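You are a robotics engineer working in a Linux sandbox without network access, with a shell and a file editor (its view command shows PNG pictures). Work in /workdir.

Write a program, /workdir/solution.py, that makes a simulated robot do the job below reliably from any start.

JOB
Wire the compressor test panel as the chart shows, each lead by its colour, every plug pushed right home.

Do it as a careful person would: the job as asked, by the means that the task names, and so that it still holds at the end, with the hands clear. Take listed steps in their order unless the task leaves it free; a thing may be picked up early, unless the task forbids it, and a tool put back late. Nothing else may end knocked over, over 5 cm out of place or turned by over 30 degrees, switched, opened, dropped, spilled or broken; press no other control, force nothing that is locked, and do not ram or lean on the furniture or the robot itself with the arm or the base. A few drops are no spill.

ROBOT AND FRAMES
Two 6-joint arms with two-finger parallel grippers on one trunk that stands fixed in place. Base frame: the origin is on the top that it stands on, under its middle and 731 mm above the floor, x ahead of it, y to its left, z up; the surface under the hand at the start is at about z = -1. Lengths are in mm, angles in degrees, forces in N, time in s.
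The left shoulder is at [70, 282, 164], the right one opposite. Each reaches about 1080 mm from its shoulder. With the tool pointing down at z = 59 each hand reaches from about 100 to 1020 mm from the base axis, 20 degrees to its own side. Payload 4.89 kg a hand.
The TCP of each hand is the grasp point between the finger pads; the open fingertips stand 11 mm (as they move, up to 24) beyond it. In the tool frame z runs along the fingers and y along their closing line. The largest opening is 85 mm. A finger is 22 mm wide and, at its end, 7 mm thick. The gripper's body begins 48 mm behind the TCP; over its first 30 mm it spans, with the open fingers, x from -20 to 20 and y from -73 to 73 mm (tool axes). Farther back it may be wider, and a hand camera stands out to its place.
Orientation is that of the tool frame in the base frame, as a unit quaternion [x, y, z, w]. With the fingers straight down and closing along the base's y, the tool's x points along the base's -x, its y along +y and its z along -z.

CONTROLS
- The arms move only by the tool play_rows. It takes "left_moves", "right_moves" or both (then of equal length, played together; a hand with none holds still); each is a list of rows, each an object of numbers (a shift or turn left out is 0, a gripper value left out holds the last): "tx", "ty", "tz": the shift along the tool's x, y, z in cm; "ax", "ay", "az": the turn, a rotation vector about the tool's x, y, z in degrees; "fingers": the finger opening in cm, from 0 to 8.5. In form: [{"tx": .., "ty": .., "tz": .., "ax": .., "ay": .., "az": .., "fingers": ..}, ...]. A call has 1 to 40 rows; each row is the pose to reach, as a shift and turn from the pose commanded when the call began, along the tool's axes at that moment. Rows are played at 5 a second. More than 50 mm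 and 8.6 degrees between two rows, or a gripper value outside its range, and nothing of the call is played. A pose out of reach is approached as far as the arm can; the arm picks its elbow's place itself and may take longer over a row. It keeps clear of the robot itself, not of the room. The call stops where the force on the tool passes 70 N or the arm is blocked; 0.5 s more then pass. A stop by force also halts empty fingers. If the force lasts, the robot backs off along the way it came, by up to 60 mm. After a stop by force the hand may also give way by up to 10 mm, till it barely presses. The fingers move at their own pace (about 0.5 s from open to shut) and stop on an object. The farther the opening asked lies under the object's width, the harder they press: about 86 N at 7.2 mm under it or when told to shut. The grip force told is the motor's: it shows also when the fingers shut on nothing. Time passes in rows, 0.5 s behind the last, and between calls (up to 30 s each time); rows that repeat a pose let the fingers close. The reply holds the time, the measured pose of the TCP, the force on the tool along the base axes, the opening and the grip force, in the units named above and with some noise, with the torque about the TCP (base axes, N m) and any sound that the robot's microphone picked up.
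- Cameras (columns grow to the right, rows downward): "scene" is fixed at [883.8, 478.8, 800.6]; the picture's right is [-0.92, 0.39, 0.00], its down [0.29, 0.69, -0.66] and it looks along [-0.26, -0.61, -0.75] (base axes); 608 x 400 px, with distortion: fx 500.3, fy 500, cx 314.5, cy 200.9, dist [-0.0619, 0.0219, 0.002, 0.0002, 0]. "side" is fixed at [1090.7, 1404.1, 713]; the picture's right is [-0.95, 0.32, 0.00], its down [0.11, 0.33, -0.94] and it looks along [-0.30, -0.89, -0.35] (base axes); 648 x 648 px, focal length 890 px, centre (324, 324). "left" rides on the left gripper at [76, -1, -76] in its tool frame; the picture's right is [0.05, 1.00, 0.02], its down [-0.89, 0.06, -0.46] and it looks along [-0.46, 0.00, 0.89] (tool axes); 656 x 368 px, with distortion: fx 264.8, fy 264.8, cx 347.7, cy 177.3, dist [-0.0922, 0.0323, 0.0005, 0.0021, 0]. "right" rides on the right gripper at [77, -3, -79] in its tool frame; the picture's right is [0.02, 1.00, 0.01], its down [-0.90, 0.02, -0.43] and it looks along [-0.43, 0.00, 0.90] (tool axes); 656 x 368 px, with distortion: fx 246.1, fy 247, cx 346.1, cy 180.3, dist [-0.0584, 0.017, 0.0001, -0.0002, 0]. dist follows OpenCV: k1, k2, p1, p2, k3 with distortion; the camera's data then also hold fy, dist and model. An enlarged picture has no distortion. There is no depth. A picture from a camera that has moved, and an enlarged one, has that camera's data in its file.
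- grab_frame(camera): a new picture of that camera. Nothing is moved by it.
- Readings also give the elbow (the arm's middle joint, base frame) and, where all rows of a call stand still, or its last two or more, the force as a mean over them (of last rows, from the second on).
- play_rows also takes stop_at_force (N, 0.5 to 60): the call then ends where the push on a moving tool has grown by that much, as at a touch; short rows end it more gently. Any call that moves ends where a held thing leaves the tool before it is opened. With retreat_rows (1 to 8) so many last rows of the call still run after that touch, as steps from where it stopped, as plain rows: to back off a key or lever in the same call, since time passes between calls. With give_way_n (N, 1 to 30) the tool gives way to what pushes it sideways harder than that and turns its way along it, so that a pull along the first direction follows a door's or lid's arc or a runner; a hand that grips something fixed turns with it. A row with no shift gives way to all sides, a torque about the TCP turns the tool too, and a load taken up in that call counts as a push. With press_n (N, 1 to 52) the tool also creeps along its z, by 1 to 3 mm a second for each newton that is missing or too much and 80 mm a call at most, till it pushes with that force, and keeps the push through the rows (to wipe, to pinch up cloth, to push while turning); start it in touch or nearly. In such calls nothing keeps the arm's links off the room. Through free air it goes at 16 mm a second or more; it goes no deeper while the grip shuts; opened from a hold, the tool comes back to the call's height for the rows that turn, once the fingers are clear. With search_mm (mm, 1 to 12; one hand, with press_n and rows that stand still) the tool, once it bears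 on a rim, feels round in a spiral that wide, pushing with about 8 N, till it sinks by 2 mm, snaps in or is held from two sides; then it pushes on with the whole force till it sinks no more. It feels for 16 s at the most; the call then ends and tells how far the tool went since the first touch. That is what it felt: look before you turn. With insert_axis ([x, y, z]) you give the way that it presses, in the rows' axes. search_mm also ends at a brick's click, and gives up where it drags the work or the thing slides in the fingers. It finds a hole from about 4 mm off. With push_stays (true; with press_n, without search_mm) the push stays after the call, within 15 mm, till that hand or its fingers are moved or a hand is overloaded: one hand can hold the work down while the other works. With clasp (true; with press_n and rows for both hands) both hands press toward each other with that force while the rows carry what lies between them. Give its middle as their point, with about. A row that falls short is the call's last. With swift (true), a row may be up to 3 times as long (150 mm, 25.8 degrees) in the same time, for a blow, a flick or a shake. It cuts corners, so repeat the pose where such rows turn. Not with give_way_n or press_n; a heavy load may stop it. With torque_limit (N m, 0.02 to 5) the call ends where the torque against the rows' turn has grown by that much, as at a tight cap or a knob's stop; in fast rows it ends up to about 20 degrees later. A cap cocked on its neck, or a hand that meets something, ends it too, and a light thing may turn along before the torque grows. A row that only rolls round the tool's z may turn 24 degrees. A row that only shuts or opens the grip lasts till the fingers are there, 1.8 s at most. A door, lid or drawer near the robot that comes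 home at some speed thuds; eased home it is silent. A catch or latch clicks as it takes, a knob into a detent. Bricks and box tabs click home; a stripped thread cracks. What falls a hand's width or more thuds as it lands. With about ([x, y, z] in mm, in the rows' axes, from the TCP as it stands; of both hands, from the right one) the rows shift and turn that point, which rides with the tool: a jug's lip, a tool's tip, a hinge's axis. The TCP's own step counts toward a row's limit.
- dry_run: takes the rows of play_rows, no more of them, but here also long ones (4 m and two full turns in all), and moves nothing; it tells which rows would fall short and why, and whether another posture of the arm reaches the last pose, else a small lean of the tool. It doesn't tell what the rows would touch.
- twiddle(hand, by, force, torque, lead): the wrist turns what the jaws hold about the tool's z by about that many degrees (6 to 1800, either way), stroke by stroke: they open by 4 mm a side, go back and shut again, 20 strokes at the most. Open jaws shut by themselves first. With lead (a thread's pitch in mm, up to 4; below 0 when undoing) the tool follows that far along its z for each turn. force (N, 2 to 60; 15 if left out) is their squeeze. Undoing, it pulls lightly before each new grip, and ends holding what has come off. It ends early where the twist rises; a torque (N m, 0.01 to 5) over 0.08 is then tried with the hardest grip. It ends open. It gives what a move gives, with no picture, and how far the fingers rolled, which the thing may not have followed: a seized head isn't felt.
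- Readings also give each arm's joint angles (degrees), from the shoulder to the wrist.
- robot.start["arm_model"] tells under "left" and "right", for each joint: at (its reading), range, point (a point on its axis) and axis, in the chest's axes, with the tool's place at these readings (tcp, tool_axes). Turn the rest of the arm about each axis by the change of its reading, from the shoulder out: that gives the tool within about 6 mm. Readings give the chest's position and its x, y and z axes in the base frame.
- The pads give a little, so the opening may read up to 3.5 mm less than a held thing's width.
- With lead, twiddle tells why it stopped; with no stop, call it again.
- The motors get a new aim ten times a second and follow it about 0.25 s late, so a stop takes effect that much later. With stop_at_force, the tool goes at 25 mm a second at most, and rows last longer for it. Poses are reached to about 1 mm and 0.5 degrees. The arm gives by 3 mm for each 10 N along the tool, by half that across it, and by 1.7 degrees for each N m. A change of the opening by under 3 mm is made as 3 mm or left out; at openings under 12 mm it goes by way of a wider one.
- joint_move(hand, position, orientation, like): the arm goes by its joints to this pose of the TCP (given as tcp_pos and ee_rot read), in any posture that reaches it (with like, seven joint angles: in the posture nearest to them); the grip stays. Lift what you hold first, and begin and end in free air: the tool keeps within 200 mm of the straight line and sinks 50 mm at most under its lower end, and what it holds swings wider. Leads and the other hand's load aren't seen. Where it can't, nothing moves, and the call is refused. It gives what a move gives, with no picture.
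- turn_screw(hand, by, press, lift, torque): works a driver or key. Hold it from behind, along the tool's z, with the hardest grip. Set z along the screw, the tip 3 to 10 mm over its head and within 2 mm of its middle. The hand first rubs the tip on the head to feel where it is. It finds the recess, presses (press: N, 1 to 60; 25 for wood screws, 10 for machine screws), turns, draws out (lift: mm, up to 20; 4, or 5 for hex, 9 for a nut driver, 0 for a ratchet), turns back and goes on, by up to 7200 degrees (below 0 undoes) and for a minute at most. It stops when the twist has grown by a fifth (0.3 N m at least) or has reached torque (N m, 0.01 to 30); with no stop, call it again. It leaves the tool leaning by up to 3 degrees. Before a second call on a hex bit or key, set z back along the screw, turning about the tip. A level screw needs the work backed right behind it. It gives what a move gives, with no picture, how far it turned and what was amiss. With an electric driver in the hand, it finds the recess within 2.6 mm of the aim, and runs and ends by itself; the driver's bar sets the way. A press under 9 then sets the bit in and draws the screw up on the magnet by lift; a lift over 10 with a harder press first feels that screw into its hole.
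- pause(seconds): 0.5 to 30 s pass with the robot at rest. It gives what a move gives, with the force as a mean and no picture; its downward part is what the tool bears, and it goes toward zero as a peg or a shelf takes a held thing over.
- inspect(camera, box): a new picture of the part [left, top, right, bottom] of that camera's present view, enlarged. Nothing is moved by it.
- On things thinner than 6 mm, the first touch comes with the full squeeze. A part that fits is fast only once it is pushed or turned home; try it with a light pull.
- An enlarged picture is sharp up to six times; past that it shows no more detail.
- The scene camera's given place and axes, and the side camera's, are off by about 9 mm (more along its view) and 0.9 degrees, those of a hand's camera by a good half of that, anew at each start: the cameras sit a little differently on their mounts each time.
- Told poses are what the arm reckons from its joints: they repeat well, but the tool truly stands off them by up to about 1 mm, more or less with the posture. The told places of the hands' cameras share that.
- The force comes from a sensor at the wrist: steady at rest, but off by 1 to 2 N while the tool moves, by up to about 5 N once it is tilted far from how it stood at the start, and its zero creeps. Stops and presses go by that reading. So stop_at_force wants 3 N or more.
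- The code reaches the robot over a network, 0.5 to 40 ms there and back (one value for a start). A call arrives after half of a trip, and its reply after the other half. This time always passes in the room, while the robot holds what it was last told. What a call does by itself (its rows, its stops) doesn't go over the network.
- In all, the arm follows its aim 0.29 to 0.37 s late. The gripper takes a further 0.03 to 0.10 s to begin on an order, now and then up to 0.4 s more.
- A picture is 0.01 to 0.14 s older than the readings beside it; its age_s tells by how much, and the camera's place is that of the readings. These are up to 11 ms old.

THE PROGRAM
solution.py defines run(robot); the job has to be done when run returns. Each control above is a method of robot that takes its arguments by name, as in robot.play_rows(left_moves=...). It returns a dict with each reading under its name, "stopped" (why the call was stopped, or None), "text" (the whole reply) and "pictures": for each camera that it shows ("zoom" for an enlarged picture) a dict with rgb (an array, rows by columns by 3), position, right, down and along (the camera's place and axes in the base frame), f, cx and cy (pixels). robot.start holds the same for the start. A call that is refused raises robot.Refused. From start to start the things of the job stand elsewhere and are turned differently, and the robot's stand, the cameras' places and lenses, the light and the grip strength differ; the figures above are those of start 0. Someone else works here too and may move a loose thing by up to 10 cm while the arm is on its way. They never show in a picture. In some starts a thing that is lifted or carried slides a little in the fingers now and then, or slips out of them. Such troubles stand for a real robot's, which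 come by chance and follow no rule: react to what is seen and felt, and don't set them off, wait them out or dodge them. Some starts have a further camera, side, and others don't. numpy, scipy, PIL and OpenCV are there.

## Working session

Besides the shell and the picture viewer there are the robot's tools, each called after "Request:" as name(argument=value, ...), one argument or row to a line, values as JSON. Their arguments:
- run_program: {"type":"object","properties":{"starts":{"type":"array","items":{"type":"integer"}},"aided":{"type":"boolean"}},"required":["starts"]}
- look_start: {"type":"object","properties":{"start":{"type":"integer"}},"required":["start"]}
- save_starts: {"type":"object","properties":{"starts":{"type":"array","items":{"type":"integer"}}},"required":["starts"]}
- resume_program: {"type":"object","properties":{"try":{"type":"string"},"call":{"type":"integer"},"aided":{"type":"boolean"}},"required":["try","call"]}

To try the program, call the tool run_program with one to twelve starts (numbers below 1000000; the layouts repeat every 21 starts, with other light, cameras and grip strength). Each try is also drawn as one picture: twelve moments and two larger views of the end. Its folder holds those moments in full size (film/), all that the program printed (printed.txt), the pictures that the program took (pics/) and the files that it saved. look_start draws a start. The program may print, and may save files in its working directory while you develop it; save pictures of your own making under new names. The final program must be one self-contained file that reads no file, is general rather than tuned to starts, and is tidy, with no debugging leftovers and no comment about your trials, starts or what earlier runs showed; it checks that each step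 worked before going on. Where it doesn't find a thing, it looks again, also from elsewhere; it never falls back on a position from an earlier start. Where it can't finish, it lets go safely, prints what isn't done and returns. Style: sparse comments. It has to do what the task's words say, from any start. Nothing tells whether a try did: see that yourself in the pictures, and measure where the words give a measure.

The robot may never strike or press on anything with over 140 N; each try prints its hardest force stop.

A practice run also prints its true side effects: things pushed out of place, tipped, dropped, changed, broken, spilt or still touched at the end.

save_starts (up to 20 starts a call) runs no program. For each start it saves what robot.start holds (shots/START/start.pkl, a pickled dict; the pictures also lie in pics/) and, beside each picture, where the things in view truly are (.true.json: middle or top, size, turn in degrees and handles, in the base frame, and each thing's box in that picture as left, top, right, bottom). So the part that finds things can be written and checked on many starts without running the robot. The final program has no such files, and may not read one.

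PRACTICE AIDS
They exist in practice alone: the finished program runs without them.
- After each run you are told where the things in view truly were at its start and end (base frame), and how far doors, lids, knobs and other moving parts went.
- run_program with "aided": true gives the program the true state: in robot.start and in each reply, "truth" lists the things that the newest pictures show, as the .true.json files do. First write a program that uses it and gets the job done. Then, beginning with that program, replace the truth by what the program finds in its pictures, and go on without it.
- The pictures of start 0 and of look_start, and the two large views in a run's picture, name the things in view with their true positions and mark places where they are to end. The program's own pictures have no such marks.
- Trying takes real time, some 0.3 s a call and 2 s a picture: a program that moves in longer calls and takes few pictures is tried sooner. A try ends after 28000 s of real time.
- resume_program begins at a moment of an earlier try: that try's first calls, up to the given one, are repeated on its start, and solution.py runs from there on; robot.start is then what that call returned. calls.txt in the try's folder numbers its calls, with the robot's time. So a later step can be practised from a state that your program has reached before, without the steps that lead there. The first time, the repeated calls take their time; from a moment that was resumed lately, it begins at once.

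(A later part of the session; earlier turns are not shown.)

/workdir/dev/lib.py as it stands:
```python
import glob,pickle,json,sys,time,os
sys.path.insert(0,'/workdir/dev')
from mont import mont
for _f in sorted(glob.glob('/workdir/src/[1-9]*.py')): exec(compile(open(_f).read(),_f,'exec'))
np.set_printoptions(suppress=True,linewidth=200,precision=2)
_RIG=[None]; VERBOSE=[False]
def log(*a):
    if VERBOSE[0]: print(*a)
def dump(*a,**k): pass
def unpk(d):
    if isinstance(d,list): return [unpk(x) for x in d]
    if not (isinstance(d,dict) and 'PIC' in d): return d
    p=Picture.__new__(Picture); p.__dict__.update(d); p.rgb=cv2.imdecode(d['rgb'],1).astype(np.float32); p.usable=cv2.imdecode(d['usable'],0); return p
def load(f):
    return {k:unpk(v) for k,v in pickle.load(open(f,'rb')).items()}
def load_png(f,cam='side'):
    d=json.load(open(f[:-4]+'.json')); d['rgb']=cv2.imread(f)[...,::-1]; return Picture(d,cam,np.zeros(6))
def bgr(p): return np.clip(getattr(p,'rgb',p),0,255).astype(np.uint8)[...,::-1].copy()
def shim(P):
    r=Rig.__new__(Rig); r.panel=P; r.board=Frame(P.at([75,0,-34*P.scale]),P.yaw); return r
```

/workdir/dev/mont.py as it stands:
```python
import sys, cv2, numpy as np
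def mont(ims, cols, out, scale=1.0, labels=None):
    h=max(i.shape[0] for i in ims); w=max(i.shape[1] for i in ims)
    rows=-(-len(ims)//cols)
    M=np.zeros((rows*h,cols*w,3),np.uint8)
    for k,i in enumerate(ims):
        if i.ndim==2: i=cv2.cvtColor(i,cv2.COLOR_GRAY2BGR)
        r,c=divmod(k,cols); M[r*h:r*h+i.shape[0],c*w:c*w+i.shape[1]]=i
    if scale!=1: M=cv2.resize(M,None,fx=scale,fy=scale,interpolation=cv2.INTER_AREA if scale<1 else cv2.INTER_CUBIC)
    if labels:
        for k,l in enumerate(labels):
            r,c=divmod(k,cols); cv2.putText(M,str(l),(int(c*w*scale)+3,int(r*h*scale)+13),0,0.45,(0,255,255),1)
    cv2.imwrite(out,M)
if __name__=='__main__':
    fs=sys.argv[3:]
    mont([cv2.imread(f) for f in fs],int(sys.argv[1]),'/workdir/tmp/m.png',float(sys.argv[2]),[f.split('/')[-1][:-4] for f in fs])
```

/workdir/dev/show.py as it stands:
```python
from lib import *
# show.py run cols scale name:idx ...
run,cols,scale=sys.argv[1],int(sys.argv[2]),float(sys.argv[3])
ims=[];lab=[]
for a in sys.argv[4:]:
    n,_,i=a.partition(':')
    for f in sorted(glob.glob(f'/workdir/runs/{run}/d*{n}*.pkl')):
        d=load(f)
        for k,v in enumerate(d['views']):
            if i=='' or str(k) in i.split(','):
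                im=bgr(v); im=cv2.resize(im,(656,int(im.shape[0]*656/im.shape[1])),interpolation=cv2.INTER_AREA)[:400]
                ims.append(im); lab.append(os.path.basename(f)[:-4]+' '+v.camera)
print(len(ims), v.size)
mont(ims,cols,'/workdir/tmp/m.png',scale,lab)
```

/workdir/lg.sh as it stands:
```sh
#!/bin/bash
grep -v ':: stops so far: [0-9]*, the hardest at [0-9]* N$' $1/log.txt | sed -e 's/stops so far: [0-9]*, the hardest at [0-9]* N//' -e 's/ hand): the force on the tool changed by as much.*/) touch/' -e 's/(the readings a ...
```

Request:
run_program(
  starts=[106,108,124,125,126,127,128,129,130,131,132,133],
)

```text
start 106: the program ran to its end; ended at 642 s after 333 calls; force stops 0; side effects: none; picture: runs/042_start106/film.png
truly, at the start (base frame, mm): black test lead middle [591.0, 75.0, 13.0]; black bullet plug middle [506.0, 37.0, 16.0], turned 121.0 degrees; black bullet plug middle [487.0, 73.0, 16.0], turned 99.0 degrees; red test lead middle [646.0, -173.0, 15.0]; red bullet plug middle [590.0, -234.0, 16.0], turned 105.0 degrees; red bullet plug middle [553.0, -231.0, 16.0], turned 138.0 degrees; yellow test lead middle [584.0, 179.0, 13.0]; yellow bullet plug middle [532.0, 119.0, 16.0], turned 146.0 degrees; yellow bullet plug middle [489.0, 119.0, 16.0], turned 125.0 degrees; blue test lead middle [634.0, -132.0, 14.0]; blue bullet plug middle [559.0, -136.0, 16.0], turned 97.0 degrees; blue bullet plug middle [538.0, -183.0, 16.0], turned 131.0 degrees; white test lead middle [580.0, -45.0, 13.0]; white bullet plug middle [492.0, -101.0, 16.0], turned 94.0 degrees; white bullet plug middle [489.0, -47.0, 16.0], turned 134.0 degrees; compressor test panel middle [413.0, -57.0, 47.0], turned 99.0 degrees
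truly, at the end (base frame, mm): black test lead middle [568.0, -162.0, 30.0]; black bullet plug middle [487.0, -239.0, 53.0], turned 98.0 degrees; black bullet plug middle [469.0, -114.0, 52.0], turned 98.0 degrees; red test lead middle [549.0, -126.0, 33.0]; red bullet plug middle [464.0, -79.0, 53.0], turned 97.0 degrees; red bullet plug middle [482.0, -204.0, 52.0], turned 99.0 degrees; yellow test lead middle [546.0, -58.0, 38.0]; yellow bullet plug middle [450.0, 11.0, 53.0], turned -83.0 degrees; yellow bullet plug middle [477.0, -169.0, 53.0], turned 98.0 degrees; blue test lead middle [544.0, 3.0, 31.0]; blue bullet plug middle [458.0, -44.0, 53.0], turned 99.0 degrees; blue bullet plug middle [445.0, 47.0, 53.0], turned 98.0 degrees; white test lead middle [528.0, 122.0, 31.0]; white bullet plug middle [440.0, 82.0, 53.0], turned 98.0 degrees; white bullet plug middle [432.0, 137.0, 52.0], turned 99.0 degrees; compressor test panel middle [406.0, -59.0, 47.0], turned 98.0 degrees
All plugs are home.

start 108: the program ran to its end; ended at 609 s after 327 calls; force stops 0; side effects: none; picture: runs/042_start108/film.png
truly, at the start (base frame, mm): black test lead middle [609.0, 108.0, 9.0]; black bullet plug middle [550.0, 68.0, 13.0], turned 96.0 degrees; black bullet plug middle [482.0, 123.0, 13.0], turned 88.0 degrees; red test lead middle [638.0, -209.0, 9.0]; red bullet plug middle [593.0, -166.0, 13.0], turned 30.0 degrees; red bullet plug middle [533.0, -211.0, 13.0], turned 50.0 degrees; yellow test lead middle [566.0, 241.0, 6.0]; yellow bullet plug middle [520.0, 164.0, 13.0], turned 123.0 degrees; yellow bullet plug middle [490.0, 171.0, 13.0], turned 154.0 degrees; blue test lead middle [617.0, -25.0, 10.0]; blue bullet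 plug middle [589.0, -107.0, 13.0], turned 137.0 degrees; blue bullet plug middle [546.0, -109.0, 13.0], turned 153.0 degrees; white test lead middle [592.0, -16.0, 9.0]; white bullet plug middle [501.0, -46.0, 13.0], turned 58.0 degrees; white bullet plug middle [500.0, -1.0, 13.0], turned 116.0 degrees; compressor test panel middle [433.0, -31.0, 44.0], turned 102.0 degrees
truly, at the end (base frame, mm): black test lead middle [591.0, -135.0, 32.0]; black bullet plug middle [499.0, -82.0, 49.0], turned 103.0 degrees; black bullet plug middle [525.0, -205.0, 49.0], turned 103.0 degrees; red test lead middle [594.0, -98.0, 34.0]; red bullet plug middle [492.0, -47.0, 49.0], turned 102.0 degrees; red bullet plug middle [519.0, -170.0, 49.0], turned -77.0 degrees; yellow test lead middle [568.0, -33.0, 34.0]; yellow bullet plug middle [474.0, 42.0, 49.0], turned 101.0 degrees; yellow bullet plug middle [512.0, -135.0, 49.0], turned 104.0 degrees; blue test lead middle [565.0, 58.0, 27.0]; blue bullet plug middle [485.0, -12.0, 49.0], turned 101.0 degrees; blue bullet plug middle [466.0, 76.0, 49.0], turned 102.0 degrees; white test lead middle [539.0, 173.0, 28.0]; white bullet plug middle [458.0, 111.0, 49.0], turned 101.0 degrees; white bullet plug middle [446.0, 165.0, 49.0], turned 102.0 degrees; compressor test panel middle [433.0, -31.0, 44.0], turned 102.0 degrees
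All plugs are home.

start 124: the program ran to its end; ended at 595 s after 308 calls; force stops 0; side effects: none; picture: runs/042_start124/film.png
truly, at the start (base frame, mm): black test lead middle [651.0, 14.0, 5.0]; black bullet plug middle [561.0, -52.0, 8.0], turned 128.0 degrees; black bullet plug middle [564.0, 23.0, 8.0], turned 114.0 degrees; red test lead middle [617.0, -286.0, 5.0]; red bullet plug middle [566.0, -326.0, 8.0], turned 86.0 degrees; red bullet plug middle [505.0, -291.0, 8.0], turned 62.0 degrees; yellow test lead middle [651.0, 43.0, 6.0]; yellow bullet plug middle [580.0, 76.0, 8.0], turned 49.0 degrees; yellow bullet plug middle [550.0, 76.0, 8.0], turned 66.0 degrees; blue test lead middle [605.0, -200.0, 5.0]; blue bullet plug middle [500.0, -206.0, 8.0], turned 108.0 degrees; blue bullet plug middle [523.0, -179.0, 8.0], turned 89.0 degrees; white test lead middle [601.0, -121.0, 5.0]; white bullet plug middle [499.0, -112.0, 8.0], turned 104.0 degrees; white bullet plug middle [526.0, -84.0, 8.0], turned 88.0 degrees; compressor test panel middle [429.0, -104.0, 36.0], turned 88.0 degrees
truly, at the end (base frame, mm): black test lead middle [564.0, -223.0, 20.0]; black bullet plug middle [473.0, -273.0, 40.0], turned 89.0 degrees; black bullet plug middle [475.0, -161.0, 40.0], turned 87.0 degrees; red test lead middle [565.0, -182.0, 21.0]; red bullet plug middle [473.0, -242.0, 40.0], turned 89.0 degrees; red bullet plug middle [477.0, -130.0, 40.0], turned 87.0 degrees; yellow test lead middle [558.0, -128.0, 27.0]; yellow bullet plug middle [480.0, -49.0, 40.0], turned -92.0 degrees; yellow bullet plug middle [474.0, -210.0, 40.0], turned 89.0 degrees; blue test lead middle [569.0, -72.0, 22.0]; blue bullet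 plug middle [477.0, -98.0, 40.0], turned 89.0 degrees; blue bullet plug middle [481.0, -17.0, 40.0], turned 88.0 degrees; white test lead middle [572.0, 36.0, 30.0]; white bullet plug middle [482.0, 64.0, 40.0], turned -92.0 degrees; white bullet plug middle [482.0, 14.0, 40.0], turned 88.0 degrees; compressor test panel middle [429.0, -103.0, 36.0], turned 88.0 degrees
All plugs are home.

start 125: the program ran to its end; ended at 1628 s after 652 calls; force stops 0; side effects: none; picture: runs/042_start125/film.png
truly, at the start (base frame, mm): black test lead middle [620.0, -70.0, 11.0]; black bullet plug middle [511.0, -75.0, 14.0], turned 85.0 degrees; black bullet plug middle [547.0, -14.0, 14.0], turned 48.0 degrees; red test lead middle [589.0, -333.0, 11.0]; red bullet plug middle [503.0, -304.0, 14.0], turned 75.0 degrees; red bullet plug middle [490.0, -316.0, 14.0], turned 85.0 degrees; yellow test lead middle [618.0, 33.0, 11.0]; yellow bullet plug middle [519.0, 19.0, 14.0], turned 85.0 degrees; yellow bullet plug middle [522.0, 63.0, 14.0], turned 85.0 degrees; blue test lead middle [618.0, -307.0, 12.0]; blue bullet plug middle [523.0, -260.0, 14.0], turned 70.0 degrees; blue bullet plug middle [565.0, -235.0, 14.0], turned 32.0 degrees; white test lead middle [632.0, -159.0, 11.0]; white bullet plug middle [540.0, -171.0, 14.0], turned 89.0 degrees; white bullet plug middle [533.0, -121.0, 14.0], turned 89.0 degrees; compressor test panel middle [410.0, -140.0, 44.0], turned 85.0 degrees
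truly, at the end (base frame, mm): black test lead middle [540.0, -279.0, 28.0]; black bullet plug middle [445.0, -328.0, 49.0], turned 86.0 degrees; black bullet plug middle [455.0, -206.0, 49.0], turned 86.0 degrees; red test lead middle [479.0, -235.0, 55.0]; red bullet plug middle [458.0, -171.0, 49.0], turned -94.0 degrees; red bullet plug middle [448.0, -294.0, 49.0], turned 86.0 degrees; yellow test lead middle [539.0, -176.0, 35.0]; yellow bullet plug middle [465.0, -83.0, 49.0], turned -93.0 degrees; yellow bullet plug middle [451.0, -259.0, 49.0], turned 86.0 degrees; blue test lead middle [550.0, -95.0, 33.0]; blue bullet plug middle [468.0, -49.0, 49.0], turned 82.0 degrees; blue bullet plug middle [461.0, -137.0, 49.0], turned 86.0 degrees; white test lead middle [566.0, 10.0, 38.0]; white bullet plug middle [475.0, 40.0, 50.0], turned -95.0 degrees; white bullet plug middle [471.0, -14.0, 49.0], turned 85.0 degrees; wiring chart middle [227.0, -82.0, 128.0], turned 87.0 degrees
Trying again: the fingers did not get hold of the red lead
Trying again: a black plug is not where it was seen
Trying again: a black plug is not where it was seen
Trying again: the black lead is out of reach
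Trying again: a black plug is not where it was seen
Trying again: the black lead is out of reach
Trying again: a black plug is not where it was seen
Trying again: the black lead is out of reach
Trying again: the black lead is out of reach
Trying again: the black lead is out of reach
Trying again: the black lead is out of reach
Trying again: the black lead is out of reach
Trying again: the black lead is out of reach
Stopped: a black plug is not where it was seen
Not wired: T1

start 126: the program ran to its end; ended at 855 s after 419 calls; force stops 0; side effects: none; picture: runs/042_start126/film.png
truly, at the start (base frame, mm): black test lead middle [604.0, 94.0, 13.0]; black bullet plug middle [507.0, 70.0, 17.0], turned 97.0 degrees; black bullet plug middle [508.0, 110.0, 17.0], turned 98.0 degrees; red test lead middle [636.0, -158.0, 14.0]; red bullet plug middle [587.0, -172.0, 20.0], turned 70.0 degrees; red bullet plug middle [527.0, -199.0, 17.0], turned 97.0 degrees; yellow test lead middle [611.0, 146.0, 13.0]; yellow bullet plug middle [510.0, 143.0, 17.0], turned 88.0 degrees; yellow bullet plug middle [522.0, 177.0, 17.0], turned 60.0 degrees; blue test lead middle [627.0, -132.0, 17.0]; blue bullet plug middle [545.0, -177.0, 18.0], turned 72.0 degrees; blue bullet plug middle [527.0, -125.0, 16.0], turned 111.0 degrees; white test lead middle [615.0, -81.0, 16.0]; white bullet plug middle [517.0, -33.0, 16.0], turned 56.0 degrees; white bullet plug middle [563.0, -6.0, 16.0], turned 54.0 degrees; blue shirt middle [398.0, -490.0, 46.0], its own corners (two of the hem, then the upper outer ends) [[382.0, -397.0, 6.0], [418.0, -500.0, 4.0], [263.0, -421.0, 14.0], [452.0, -417.0, 4.0]], the middle of its top edge [374.0, -603.0, 7.0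], 12% lying open
truly, at the end (base frame, mm): black test lead middle [582.0, -137.0, 41.0]; black bullet plug middle [501.0, -187.0, 51.0], turned 94.0 degrees; black bullet plug middle [495.0, -69.0, 51.0], turned -87.0 degrees; red test lead middle [586.0, -87.0, 31.0]; red bullet plug middle [499.0, -154.0, 51.0], turned 93.0 degrees; red bullet plug middle [492.0, -36.0, 50.0], turned 93.0 degrees; yellow test lead middle [575.0, -39.0, 36.0]; yellow bullet plug middle [488.0, 49.0, 51.0], turned 93.0 degrees; yellow bullet plug middle [497.0, -121.0, 51.0], turned -94.0 degrees; blue test lead middle [579.0, 59.0, 30.0]; blue bullet plug middle [492.0, -3.0, 50.0], turned 93.0 degrees; blue bullet plug middle [486.0, 83.0, 51.0], turned 94.0 degrees; white test lead middle [576.0, 153.0, 30.0]; white bullet plug middle [484.0, 115.0, 51.0], turned 93.0 degrees; white bullet plug middle [483.0, 167.0, 51.0], turned 93.0 degrees; compressor test panel middle [440.0, -13.0, 46.0], turned 93.0 degrees
Trying again: the black lead is out of reach
Trying again: the fingers did not get hold of the black lead
Trying again: the fingers did not get hold of the black lead
Trying again: the black lead is out of reach
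All plugs are home.

start 127: the program ran to its end; ended at 606 s after 308 calls; force stops 0; side effects: none; picture: runs/042_start127/film.png
truly, at the start (base frame, mm): black test lead middle [591.0, 74.0, 13.0]; black bullet plug middle [505.0, 35.0, 16.0], turned 120.0 degrees; black bullet plug middle [487.0, 73.0, 16.0], turned 99.0 degrees; red test lead middle [646.0, -173.0, 15.0]; red bullet plug middle [589.0, -234.0, 16.0], turned 106.0 degrees; red bullet plug middle [553.0, -231.0, 16.0], turned 137.0 degrees; yellow test lead middle [584.0, 179.0, 13.0]; yellow bullet plug middle [533.0, 119.0, 16.0], turned 146.0 degrees; yellow bullet plug middle [489.0, 119.0, 16.0], turned 125.0 degrees; blue test lead middle [634.0, -132.0, 14.0]; blue bullet plug middle [557.0, -135.0, 16.0], turned 93.0 degrees; blue bullet plug middle [538.0, -183.0, 16.0], turned 131.0 degrees; white test lead middle [579.0, -46.0, 13.0]; white bullet plug middle [492.0, -101.0, 16.0], turned 94.0 degrees; white bullet plug middle [489.0, -47.0, 16.0], turned 134.0 degrees; compressor test panel middle [413.0, -57.0, 47.0], turned 99.0 degrees
truly, at the end (base frame, mm): black test lead middle [574.0, -151.0, 35.0]; black bullet plug middle [477.0, -111.0, 52.0], turned -82.0 degrees; black bullet plug middle [495.0, -236.0, 53.0], turned 98.0 degrees; red test lead middle [555.0, -122.0, 33.0]; red bullet plug middle [470.0, -76.0, 53.0], turned 98.0 degrees; red bullet plug middle [490.0, -200.0, 53.0], turned 99.0 degrees; yellow test lead middle [553.0, -53.0, 43.0]; yellow bullet plug middle [456.0, 14.0, 53.0], turned -81.0 degrees; yellow bullet plug middle [485.0, -165.0, 53.0], turned 99.0 degrees; blue test lead middle [547.0, 27.0,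 40.0]; blue bullet plug middle [452.0, 49.0, 53.0], turned -82.0 degrees; blue bullet plug middle [466.0, -40.0, 53.0], turned 99.0 degrees; white test lead middle [534.0, 123.0, 31.0]; white bullet plug middle [445.0, 85.0, 53.0], turned 99.0 degrees; white bullet plug middle [437.0, 140.0, 53.0], turned 99.0 degrees; compressor test panel middle [412.0, -57.0, 47.0], turned 99.0 degrees
All plugs are home.

start 128: the program ran to its end; ended at 613 s after 306 calls; force stops 0; side effects: none; picture: runs/042_start128/film.png
truly, at the start (base frame, mm): black test lead middle [654.0, 137.0, 9.0]; black bullet plug middle [578.0, 89.0, 12.0], turned 122.0 degrees; black bullet plug middle [548.0, 135.0, 12.0], turned 109.0 degrees; red test lead middle [624.0, -141.0, 9.0]; red bullet plug middle [524.0, -188.0, 12.0], turned 112.0 degrees; red bullet plug middle [538.0, -124.0, 12.0], turned 92.0 degrees; yellow test lead middle [629.0, 243.0, 7.0]; yellow bullet plug middle [550.0, 174.0, 12.0], turned 102.0 degrees; yellow bullet plug middle [544.0, 220.0, 12.0], turned 137.0 degrees; blue test lead middle [604.0, -47.0, 9.0]; blue bullet plug middle [511.0, -123.0, 12.0], turned 149.0 degrees; blue bullet plug middle [569.0, -85.0, 12.0], turned 137.0 degrees; white test lead middle [635.0, 29.0, 9.0]; white bullet plug middle [519.0, 14.0, 12.0], turned 100.0 degrees; white bullet plug middle [564.0, 51.0, 12.0], turned 89.0 degrees; compressor test panel middle [435.0, 5.0, 40.0], turned 95.0 degrees
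truly, at the end (base frame, mm): black test lead middle [581.0, -104.0, 36.0]; black bullet plug middle [488.0, -47.0, 45.0], turned 95.0 degrees; black bullet plug middle [499.0, -159.0, 45.0], turned -84.0 degrees; red test lead middle [582.0, -63.0, 27.0]; red bullet plug middle [496.0, -128.0, 45.0], turned 96.0 degrees; red bullet plug middle [486.0, -15.0, 45.0], turned 95.0 degrees; yellow test lead middle [571.0, -5.0, 25.0]; yellow bullet plug middle [494.0, -96.0, 45.0], turned 95.0 degrees; yellow bullet plug middle [479.0, 66.0, 45.0], turned 95.0 degrees; blue test lead middle [566.0, 80.0, 24.0]; blue bullet plug middle [483.0, 17.0, 45.0], turned 96.0 degrees; blue bullet plug middle [476.0, 98.0, 45.0], turned 95.0 degrees; white test lead middle [557.0, 160.0, 25.0]; white bullet plug middle [469.0, 179.0, 45.0], turned 94.0 degrees; white bullet plug middle [473.0, 130.0, 45.0], turned 98.0 degrees; compressor test panel middle [435.0, 5.0, 40.0], turned 95.0 degrees
All plugs are home.

start 129: the program ran to its end; ended at 650 s after 335 calls; force stops 0; side effects: none; picture: runs/042_start129/film.png
truly, at the start (base frame, mm): black test lead middle [610.0, 108.0, 9.0]; black bullet plug middle [551.0, 68.0, 13.0], turned 97.0 degrees; black bullet plug middle [482.0, 123.0, 13.0], turned 88.0 degrees; red test lead middle [637.0, -209.0, 9.0]; red bullet plug middle [593.0, -166.0, 13.0], turned 29.0 degrees; red bullet plug middle [533.0, -212.0, 13.0], turned 50.0 degrees; yellow test lead middle [566.0, 242.0, 6.0]; yellow bullet plug middle [521.0, 165.0, 13.0], turned 121.0 degrees; yellow bullet plug middle [490.0, 171.0, 13.0], turned 154.0 degrees; blue test lead middle [617.0, -25.0, 10.0]; blue bullet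 plug middle [589.0, -107.0, 13.0], turned 137.0 degrees; blue bullet plug middle [545.0, -111.0, 13.0], turned 152.0 degrees; white test lead middle [592.0, -15.0, 9.0]; white bullet plug middle [501.0, -46.0, 13.0], turned 56.0 degrees; white bullet plug middle [501.0, -1.0, 13.0], turned 119.0 degrees; compressor test panel middle [433.0, -31.0, 44.0], turned 102.0 degrees
truly, at the end (base frame, mm): black test lead middle [588.0, -137.0, 30.0]; black bullet plug middle [498.0, -82.0, 50.0], turned 105.0 degrees; black bullet plug middle [523.0, -206.0, 49.0], turned 102.0 degrees; red test lead middle [591.0, -100.0, 34.0]; red bullet plug middle [490.0, -48.0, 49.0], turned 101.0 degrees; red bullet plug middle [516.0, -171.0, 49.0], turned -78.0 degrees; yellow test lead middle [566.0, -34.0, 34.0]; yellow bullet plug middle [472.0, 41.0, 49.0], turned 101.0 degrees; yellow bullet plug middle [509.0, -136.0, 49.0], turned 104.0 degrees; blue test lead middle [555.0, 51.0, 28.0]; blue bullet plug middle [465.0, 75.0, 49.0], turned 101.0 degrees; blue bullet plug middle [483.0, -13.0, 49.0], turned 102.0 degrees; white test lead middle [539.0, 172.0, 27.0]; white bullet plug middle [458.0, 110.0, 49.0], turned 101.0 degrees; white bullet plug middle [447.0, 165.0, 49.0], turned 102.0 degrees; compressor test panel middle [432.0, -32.0, 44.0], turned 102.0 degrees
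All plugs are home.

start 130: the program ran to its end; ended at 627 s after 327 calls; force stops 0; side effects: none; picture: runs/042_start130/film.png
truly, at the start (base frame, mm): black test lead middle [631.0, 50.0, 6.0]; black bullet plug middle [535.0, 6.0, 9.0], turned 91.0 degrees; black bullet plug middle [536.0, 81.0, 9.0], turned 84.0 degrees; red test lead middle [652.0, -238.0, 6.0]; red bullet plug middle [566.0, -253.0, 9.0], turned 71.0 degrees; red bullet plug middle [549.0, -201.0, 9.0], turned 93.0 degrees; yellow test lead middle [604.0, 128.0, 6.0]; yellow bullet plug middle [528.0, 135.0, 9.0], turned 44.0 degrees; yellow bullet plug middle [503.0, 165.0, 9.0], turned 93.0 degrees; blue test lead middle [610.0, -140.0, 6.0]; blue bullet plug middle [507.0, -131.0, 9.0], turned 67.0 degrees; blue bullet plug middle [525.0, -118.0, 9.0], turned 95.0 degrees; white test lead middle [602.0, 13.0, 7.0]; white bullet plug middle [545.0, -81.0, 9.0], turned 124.0 degrees; white bullet plug middle [488.0, 26.0, 9.0], turned 116.0 degrees; compressor test panel middle [425.0, -53.0, 38.0], turned 95.0 degrees
truly, at the end (base frame, mm): black test lead middle [571.0, -160.0, 22.0]; black bullet plug middle [486.0, -225.0, 43.0], turned 95.0 degrees; black bullet plug middle [475.0, -107.0, 43.0], turned 95.0 degrees; red test lead middle [556.0, -131.0, 24.0]; red bullet plug middle [474.0, -74.0, 43.0], turned 94.0 degrees; red bullet plug middle [483.0, -192.0, 43.0], turned 96.0 degrees; yellow test lead middle [558.0, -72.0, 24.0]; yellow bullet plug middle [480.0, -159.0, 43.0], turned 96.0 degrees; yellow bullet plug middle [465.0, 11.0, 43.0], turned 95.0 degrees; blue test lead middle [558.0, 2.0, 21.0]; blue bullet plug middle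 [469.0, -41.0, 43.0], turned 95.0 degrees; blue bullet plug middle [462.0, 44.0, 43.0], turned 95.0 degrees; white test lead middle [549.0, 92.0, 24.0]; white bullet plug middle [459.0, 77.0, 44.0], turned 95.0 degrees; white bullet plug middle [455.0, 129.0, 44.0], turned 93.0 degrees; wiring chart middle [213.0, -99.0, 124.0], turned 84.0 degrees
All plugs are home.

start 131: the program ran to its end; ended at 683 s after 327 calls; force stops 0; side effects: none; picture: runs/042_start131/film.png
truly, at the start (base frame, mm): black test lead middle [415.0, 108.0, 11.0]; black bullet plug middle [352.0, -1.0, 13.0], turned 139.0 degrees; black bullet plug middle [343.0, 90.0, 13.0], turned 154.0 degrees; red test lead middle [572.0, -121.0, 10.0]; red bullet plug middle [512.0, -192.0, 13.0], turned 131.0 degrees; red bullet plug middle [487.0, -178.0, 13.0], turned 127.0 degrees; yellow test lead middle [381.0, 182.0, 9.0]; yellow bullet plug middle [326.0, 159.0, 15.0], turned 82.0 degrees; yellow bullet plug middle [277.0, 140.0, 13.0], turned 126.0 degrees; blue test lead middle [524.0, -84.0, 10.0]; blue bullet plug middle [443.0, -153.0, 13.0], turned 112.0 degrees; blue bullet plug middle [449.0, -123.0, 13.0], turned 123.0 degrees; white test lead middle [448.0, 33.0, 10.0]; white bullet plug middle [402.0, -81.0, 13.0], turned 164.0 degrees; white bullet plug middle [352.0, 40.0, 13.0], turned 128.0 degrees; compressor test panel middle [316.0, -90.0, 43.0], turned 123.0 degrees
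truly, at the end (base frame, mm): black test lead middle [496.0, -109.0, 32.0]; black bullet plug middle [392.0, -113.0, 48.0], turned -57.0 degrees; black bullet plug middle [458.0, -216.0, 48.0], turned 123.0 degrees; red test lead middle [483.0, -87.0, 27.0]; red bullet plug middle [439.0, -187.0, 48.0], turned 123.0 degrees; red bullet plug middle [373.0, -85.0, 48.0], turned 122.0 degrees; yellow test lead middle [436.0, -31.0, 35.0]; yellow bullet plug middle [325.0, -11.0, 48.0], turned -57.0 degrees; yellow bullet plug middle [421.0, -158.0, 48.0], turned 123.0 degrees; blue test lead middle [403.0, 21.0, 30.0]; blue bullet plug middle [307.0, 17.0, 48.0], turned 120.0 degrees; blue bullet plug middle [354.0, -56.0, 48.0], turned 123.0 degrees; white test lead middle [349.0, 124.0, 37.0]; white bullet plug middle [258.0, 91.0, 48.0], turned -57.0 degrees; white bullet plug middle [288.0, 47.0, 48.0], turned 123.0 degrees; compressor test panel middle [314.0, -91.0, 43.0], turned 123.0 degrees
All plugs are home.

start 132: the program ran to its end; ended at 654 s after 333 calls; force stops 0; side effects: none; picture: runs/042_start132/film.png
truly, at the start (base frame, mm): black test lead middle [437.0, 174.0, 8.0]; black bullet plug middle [404.0, 75.0, 12.0], turned 169.0 degrees; black bullet plug middle [356.0, 120.0, 12.0], turned 130.0 degrees; red test lead middle [555.0, -122.0, 8.0]; red bullet plug middle [473.0, -186.0, 12.0], turned 91.0 degrees; red bullet plug middle [460.0, -134.0, 12.0], turned 126.0 degrees; yellow test lead middle [331.0, 249.0, 5.0]; yellow bullet plug middle [337.0, 160.0, 12.0], turned 159.0 degrees; yellow bullet plug middle [247.0, 163.0, 12.0], turned 138.0 degrees; blue test lead middle [490.0, -9.0, 8.0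]; blue bullet plug middle [471.0, -69.0, 12.0], turned 135.0 degrees; blue bullet plug middle [400.0, -92.0, 12.0], turned 170.0 degrees; white test lead middle [464.0, 48.0, 8.0]; white bullet plug middle [393.0, -27.0, 12.0], turned 123.0 degrees; white bullet plug middle [359.0, 63.0, 12.0], turned 71.0 degrees; compressor test panel middle [303.0, -60.0, 43.0], turned 123.0 degrees
truly, at the end (base frame, mm): black test lead middle [487.0, -84.0, 30.0]; black bullet plug middle [382.0, -85.0, 48.0], turned -58.0 degrees; black bullet plug middle [449.0, -193.0, 49.0], turned 122.0 degrees; red test lead middle [464.0, -69.0, 28.0]; red bullet plug middle [363.0, -55.0, 48.0], turned 121.0 degrees; red bullet plug middle [430.0, -162.0, 49.0], turned 123.0 degrees; yellow test lead middle [434.0, -10.0, 27.0]; yellow bullet plug middle [411.0, -132.0, 49.0], turned 123.0 degrees; yellow bullet plug middle [313.0, 23.0, 49.0], turned 122.0 degrees; blue test lead middle [403.0, 51.0, 26.0]; blue bullet plug middle [343.0, -25.0, 49.0], turned 122.0 degrees; blue bullet plug middle [294.0, 53.0, 49.0], turned 122.0 degrees; white test lead middle [338.0, 162.0, 36.0]; white bullet plug middle [246.0, 130.0, 49.0], turned -58.0 degrees; white bullet plug middle [276.0, 84.0, 49.0], turned 122.0 degrees; compressor test panel middle [301.0, -60.0, 43.0], turned 122.0 degrees
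All plugs are home.

start 133: the program ran to its end; ended at 626 s after 327 calls; force stops 0; side effects: none; picture: runs/042_start133/film.png
truly, at the start (base frame, mm): black test lead middle [584.0, 82.0, 7.0]; black bullet plug middle [531.0, 25.0, 10.0], turned 67.0 degrees; black bullet plug middle [471.0, 91.0, 10.0], turned 85.0 degrees; red test lead middle [658.0, -213.0, 8.0]; red bullet plug middle [576.0, -220.0, 10.0], turned 95.0 degrees; red bullet plug middle [562.0, -249.0, 10.0], turned 101.0 degrees; yellow test lead middle [575.0, 111.0, 7.0]; yellow bullet plug middle [499.0, 64.0, 10.0], turned 94.0 degrees; yellow bullet plug middle [475.0, 164.0, 10.0], turned 53.0 degrees; blue test lead middle [608.0, -134.0, 7.0]; blue bullet plug middle [511.0, -196.0, 10.0], turned 120.0 degrees; blue bullet plug middle [548.0, -138.0, 10.0], turned 167.0 degrees; white test lead middle [602.0, -69.0, 8.0]; white bullet plug middle [504.0, -105.0, 10.0], turned 116.0 degrees; white bullet plug middle [512.0, -46.0, 10.0], turned 97.0 degrees; blue shirt middle [438.0, -556.0, 39.0], its own corners (two of the hem, then the upper outer ends) [[409.0, -467.0, -1.0], [459.0, -562.0, -3.0], [295.0, -507.0, 8.0], [481.0, -476.0, -3.0]], the middle of its top edge [432.0, -671.0, 0.0], 12% lying open
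truly, at the end (base frame, mm): black test lead middle [560.0, -146.0, 22.0]; black bullet plug middle [485.0, -227.0, 42.0], turned 103.0 degrees; black bullet plug middle [461.0, -116.0, 42.0], turned 102.0 degrees; red test lead middle [541.0, -118.0, 23.0]; red bullet plug middle [454.0, -85.0, 42.0], turned 101.0 degrees; red bullet plug middle [478.0, -195.0, 42.0], turned 104.0 degrees; yellow test lead middle [534.0, -65.0, 28.0]; yellow bullet plug middle [437.0, -6.0, 42.0], turned -78.0 degrees; yellow bullet plug middle [472.0, -164.0, 42.0], turned 103.0 degrees; blue test lead middle [530.0, -4.0, 22.0]; blue bullet plug middle [447.0, -54.0, 42.0], turned 103.0 degrees; blue bullet plug middle [430.0, 26.0, 42.0], turned 103.0 degrees; white test lead middle [506.0, 96.0, 31.0]; white bullet plug middle [413.0, 105.0, 43.0], turned -79.0 degrees; white bullet plug middle [423.0, 57.0, 42.0], turned 102.0 degrees; compressor test panel middle [401.0, -71.0, 37.0], turned 102.0 degrees
All plugs are home.
```

```bash
cd /workdir; ./lg.sh runs/042_start125 140 | grep -v ' push \| back \| held \| local \| shut\|hoist' | grep -n 'T1\|FAILED\|snap\|grasp' | cut -c1-130 | head -64; echo; ./lg.sh runs/042_start126 130 | grep 'FAILED\|grasp.*black\|seat\|close.*black\|landed' | head -50
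```

```text
5:53.0 grasp 279 white left None 410.0 460.0 [ 81 29 -35] 0 plug 14.92 [-1 0 1] 20.35
7:64.7 grasp 269 white left None 410.0 460.0 [ 81 30 -35] 0 plug 5.0 [-1 0 -1] 20.35
10:95.4 grasp 288 blue left None 300.0 350.0 [ 84 -110 -35] 0 plug 20.8 [-19 0 0] 20.35
12:108.0 grasp 291 blue left None 300.0 350.0 [ 82 -109 -34] 0 plug 24.04 [-19 0 -1] 20.35
15:138.4 grasp 872 red right 4 -100.0 -100.0 [ 67 -156 -34] 24 plug 479.64 [ 0 -8 22] 25.85
17:161.5 grasp 837 red right 4 -100.0 -100.0 [ 66 -156 -34] 32 plug 418.42 [ 10 -13 26] 30.55
18:175.8 FAILED the fingers did not get hold of the red lead
20:179.6 grasp 795 red right 4 -100.0 -100.0 [ 53 -180 -35] 16 plug 420.3 [35 -9 12] 36.3
22:197.4 grasp 931 red right None 10.0 -40.0 [ 123 -186 -36] -20 cable 121.76 [-48 -14 -13] 23.29
25:240.9 grasp 467 black left 0 -100.0 -100.0 [ 55 73 -34] 0 plug 9.83 [-4 0 0] 20.34
27:253.1 grasp 454 black left 0 -100.0 -100.0 [ 54 73 -34] 0 plug 5.0 [-4 0 -1] 20.34
29:294.5 :: heard: snap
32:300.7 grasp 192 black left 3 None -100.0 [ 118 -112 -35] 0 plug 57.28 [-2 0 -1] 20.34
34:314.7 grasp 219 black left 3 None -100.0 [ 117 -112 -34] 0 plug 67.53 [-3 0 0] 20.34
35:334.8 :: heard: snap
37:340.9 grasp 370 red left 1 20.0 20.0 [ 71 -2 -35] 0 plug 28.03 [5 0 0] 20.34
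39:353.0 grasp 354 red left 1 20.0 20.0 [ 70 -1 -34] 0 plug 11.64 [ 5 0 -1] 20.34
40:387.7 :: heard: snap
42:394.0 grasp 149 red left 4 None 20.0 [154 20 -34] 0 plug 22.38 [-53 0 0] 24.22
44:406.2 grasp 132 red left 4 None 20.0 [154 20 -35] 0 plug 5.0 [-44 0 0] 20.34
45:426.9 :: heard: snap
47:433.0 grasp 328 yellow left 2 60.0 60.0 [ 56 212 -35] 0 plug 14.48 [-5 0 1] 20.34
49:444.9 grasp 332 yellow left 2 60.0 60.0 [ 55 212 -35] 8 plug 14.56 [-5 0 7] 18.94
50:480.7 :: heard: snap
52:491.2 grasp 136 yellow right 6 None 60.0 [135 58 -34] 0 plug 15.64 [-98 3 0] 20.33
54:504.6 grasp 128 yellow right 6 None 60.0 [135 59 -33] 0 plug 7.13 [-100 -1 0] 20.33
55:526.9 :: heard: snap
57:533.0 grasp 292 blue left 5 150.0 150.0 [ 86 301 -46] 0 plug 17.89 [-5 0 0] 20.33
59:545.1 grasp 306 blue left 5 150.0 150.0 [ 85 300 -46] 0 plug 31.75 [-5 0 -1] 18.93
60:579.8 :: heard: snap
61:585.9 seat T1 black 0.41 -0.66
63:585.9 grasp 142 blue left 7 None 150.0 [142 178 -34] 0 plug 20.3 [-86 2 0] 24.21
65:598.9 grasp 126 blue left 7 None 150.0 [141 178 -34] 0 plug 5.0 [-96 -1 0] 20.33
66:622.0 :: heard: snap
67:628.1 seat T1 black 0.4 -0.66
69:628.1 grasp 284 white left 8 280.0 280.0 [ 82 462 -48] 8 plug 22.96 [10 -1 6] 24.21
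71:641.0 grasp 262 white left 8 280.0 280.0 [ 82 459 -45] 0 plug 5.0 [-2 0 -5] 20.33
72:675.3 :: heard: snap
73:681.4 seat T1 black 0.44 -0.36
75:681.4 grasp 143 white right 9 None 280.0 [ 81 260 -46] 0 plug 34.71 [-19 0 0] 20.33
77:694.0 grasp 157 white right 9 None 280.0 [ 81 260 -47] 0 plug 49.46 [-19 0 0] 18.93
79:715.9 :: heard: snap
80:722.1 seat T1 black 0.14 -1.13
82:733.3 seat T1 black 0.13 -1.01
84:757.6 seat T1 black 0.12 -1.02
86:757.6 grasp 337 black left 3 None -140.0 [ 15 -69 -9] 24 plug 50.08 [-4 0 3] 28.33
88:795.1 FAILED a black plug is not where it was seen
92:829.8 grasp 2399 black left None None -140.0 [ -51 -233 -35] 0 cable 121.73 [-159 6 -15] 15.27
95:864.9 FAILED a black plug is not where it was seen
100:904.2 FAILED the black lead is out of reach
104:970.2 grasp 481 black left 3 None -140.0 [-15 227 -29] 24 plug 146.82 [141 -25 -31] 30.53
106:1011.6 FAILED a black plug is not where it was seen
110:1049.8 FAILED the black lead is out of reach
114:1117.9 grasp 3145 black right None None -170.0 [17 46 0] -40 plug 949.61 [173 2 18] 24.43
116:1154.5 FAILED a black plug is not where it was seen
120:1193.6 FAILED the black lead is out of reach
124:1260.0 FAILED the black lead is out of reach
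128:1325.5 FAILED the black lead is out of reach
132:1390.1 FAILED the black lead is out of reach
136:1455.5 FAILED the black lead is out of reach
140:1522.0 FAILED the black lead is out of reach
144:1587.3 grasp 314 black left 3 None -140.0 [ 92 192 -19] 0 plug 5.0 [-168 -6 35] 20.33
146:1620.1 FAILED a black plug is not where it was seen

96.1 grasp 304 black left None 300.0 350.0 [ 31 79 -33] 0 plug 8.7 [7 0 0] 19.83
109.6 close [('black', 0.78, 1), ('black', 0.78, 1), ('black', 0.78, 1), ('black', 0.78, 1), ('black', 0.31, 8)]
109.6 grasp 272 black left None 300.0 350.0 [ 32 78 -32] 0 plug 7.41 [6 0 0] 19.83
188.8 seat M white 0.55 0.99
278.5 seat M white 0.63 0.89
316.2 seat M white 0.69 0.78
411.1 seat M white 0.72 0.82
501.4 grasp 766 black left None 410.0 460.0 [128 343 -34] 0 cable 25.05 [-7 -1 -9] 14.98
522.3 close [('black', 0.82, 0), ('black', 0.8, 0), ('black', 0.7, 18), ('black', 0.42, 9), ('black', 0.79, 1), ('black', 0.79, 1)
522.3 grasp 716 black left None 410.0 460.0 [148 334 -45] 0 cable 9.23 [-6 0 0] 14.98
563.3 seat M white 0.7 1.03
563.3 grasp 367 black left 3 -210.0 -210.0 [ 66 372 -44] 0 plug 8.37 [21 0 0] 19.83
576.6 close [('black', 0.77, 0), ('black', 0.78, 1), ('black', 0.78, 0), ('black', 0.77, 1)]
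576.6 grasp 364 black left 3 -210.0 -210.0 [ 67 372 -45] 0 plug 5.14 [21 0 -1] 19.83
618.2 FAILED the black lead is out of reach
630.9 seat M white 0.67 0.87
630.9 grasp 1005 black right None None -210.0 [ 174 -236 -38] -20 cable 222.98 [ 7 11 -23] 14.98
646.2 close [('black', 0.74, 2), ('black', 0.74, 2), ('black', 0.43, 9), ('black', 0.78, 2), ('black', 0.75, 2)]
646.2 grasp 657 black right None None -210.0 [ 195 -234 -34] 0 cable 25.43 [0 0 0] 14.98
657.8 FAILED the fingers did not get hold of the black lead
661.6 seat M white 0.73 0.78
696.8 grasp 870 black right None None -210.0 [ 174 -234 -36] -20 cable 38.13 [ 10 5 -27] 14.98
734.2 close [('black', 0.73, 2), ('black', 0.72, 2), ('black', 0.46, 9), ('black', 0.78, 2), ('black', 0.73, 2), ('black', 0.37, 8
734.2 grasp 753 black right None None -210.0 [ 176 -234 -34] 0 cable 122.15 [-30 0 0] 26.28
746.8 FAILED the fingers did not get hold of the black lead
750.6 seat M white 0.72 0.76
750.6 FAILED the black lead is out of reach
763.3 seat M white 0.72 0.59
763.3 grasp 1013 black right None None -210.0 [ 174 -236 -38] 0 cable 296.32 [38 9 1] 27.68
778.1 close [('black', 0.82, 2), ('black', 0.78, 2), ('black', 0.46, 10), ('black', 0.84, 2), ('black', 0.76, 2), ('black', 0.31, 
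778.1 grasp 642 black right None None -210.0 [ 181 -209 -34] 0 cable 10.78 [87 0 0] 14.98
802.2 seat M white 0.68 0.6
802.2 grasp 237 black right 0 None -210.0 [ 98 -259 -43] 16 plug 13.83 [40 2 -3] 19.84
818.0 close [('black', 0.77, 1), ('black', 0.74, 2), ('black', 0.36, 10), ('black', 0.74, 1), ('black', 0.75, 1), ('black', 0.33, 
818.0 grasp 207 black right 0 None -210.0 [ 97 -257 -43] 16 plug 70.72 [41 2 -2] 18.44
843.8 seat M white 0.7 0.74
```

```bash
cd /workdir/dev && python - <<'EOF'
from lib import *
for r,ts in (('042_start125',(722.1,733.3,681.4)),('042_start126',(501.4,618.2,646.2,657.8,746.8))):
    for f in sorted(glob.glob(f'/workdir/runs/{r}/d*.pkl'))[1:]:
        t=pickle.load(open(f,'rb'))['time']
        if any(abs(t-x)<0.3 for x in ts) or 'miss' in f or 'block' in f: print(r,f[-16:],t)
EOF
cd ..; ./lg.sh runs/042_start126 150 | awk '$1>495 && $1<760' | grep 'loose\|shut\|hoist\|laid\|landed\|FAILED'
```

```text
042_start125 /d008_missed.pkl 171.5
042_start125 /d039_survey.pkl 681.4
042_start125 /d042_survey.pkl 722.1
042_start125 /d043_survey.pkl 733.3
042_start126 /d030_survey.pkl 501.4
042_start126 /d035_survey.pkl 618.2
042_start126 6/d037_hover.pkl 646.2
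042_start126 /d038_missed.pkl 653.5
042_start126 /d043_missed.pkl 742.5
501.4 loose bla0.73(79,334,-44,24) bla0.68(80,353,-42,-10)
530.4 shut 2.03 [-0.2 0.8 0.5]
530.4 hoist 334 334 69 True [[0, 0], [0, 0], [0, 0], [0, 0], [0, 0], [0, 0]]
556.4 laid [156.04 460. -26.39] 0.4 2.4
563.3 loose bla0.83(102,413,-46,66) bla0.79(66,372,-44,18)
582.8 shut 9.8 [-0.2 0.4 0.8]
582.8 hoist 413 413 0 False [[0, 0], [0, 0], [-15, -1], [-15, -1], [-15, -1], [-15, -1]]
618.2 loose bla0.56(125,-242,-44,5)
618.2 FAILED the black lead is out of reach
630.9 loose bla0.58(125,-241,-43,6)
653.5 shut 0.0 [ 0.1 -0.1 0.7]
657.8 FAILED the fingers did not get hold of the black lead
661.6 loose bla0.52(125,-241,-43,5)
672.8 loose bla0.51(125,-241,-44,8)
696.8 loose ~yel0.59(20,45,16,35) bla0.48(124,-241,-43,7)
742.5 shut 0.0 [-0.3 0.2 0.3]
746.8 FAILED the fingers did not get hold of the black lead
750.6 loose bla0.58(125,-241,-43,5)
750.6 FAILED the black lead is out of reach
```

```bash
cd /workdir/dev && python show.py 042_start125 2 1.0 042_survey:1,3 && cp ../tmp/m.png ../tmp/m1.png && python show.py 042_start126 2 1.0 037_hover:1 038_missed:0 043_missed:0 035_survey:3 && python -c "
import cv2,numpy as np
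a,b=cv2.imread('/workdir/tmp/m1.png'),cv2.imread('/workdir/tmp/m.png'); cv2.imwrite('/workdir/tmp/m.png',np.vstack([a,b]))"
```

```text
2 [656 373]
4 [656 373]
```

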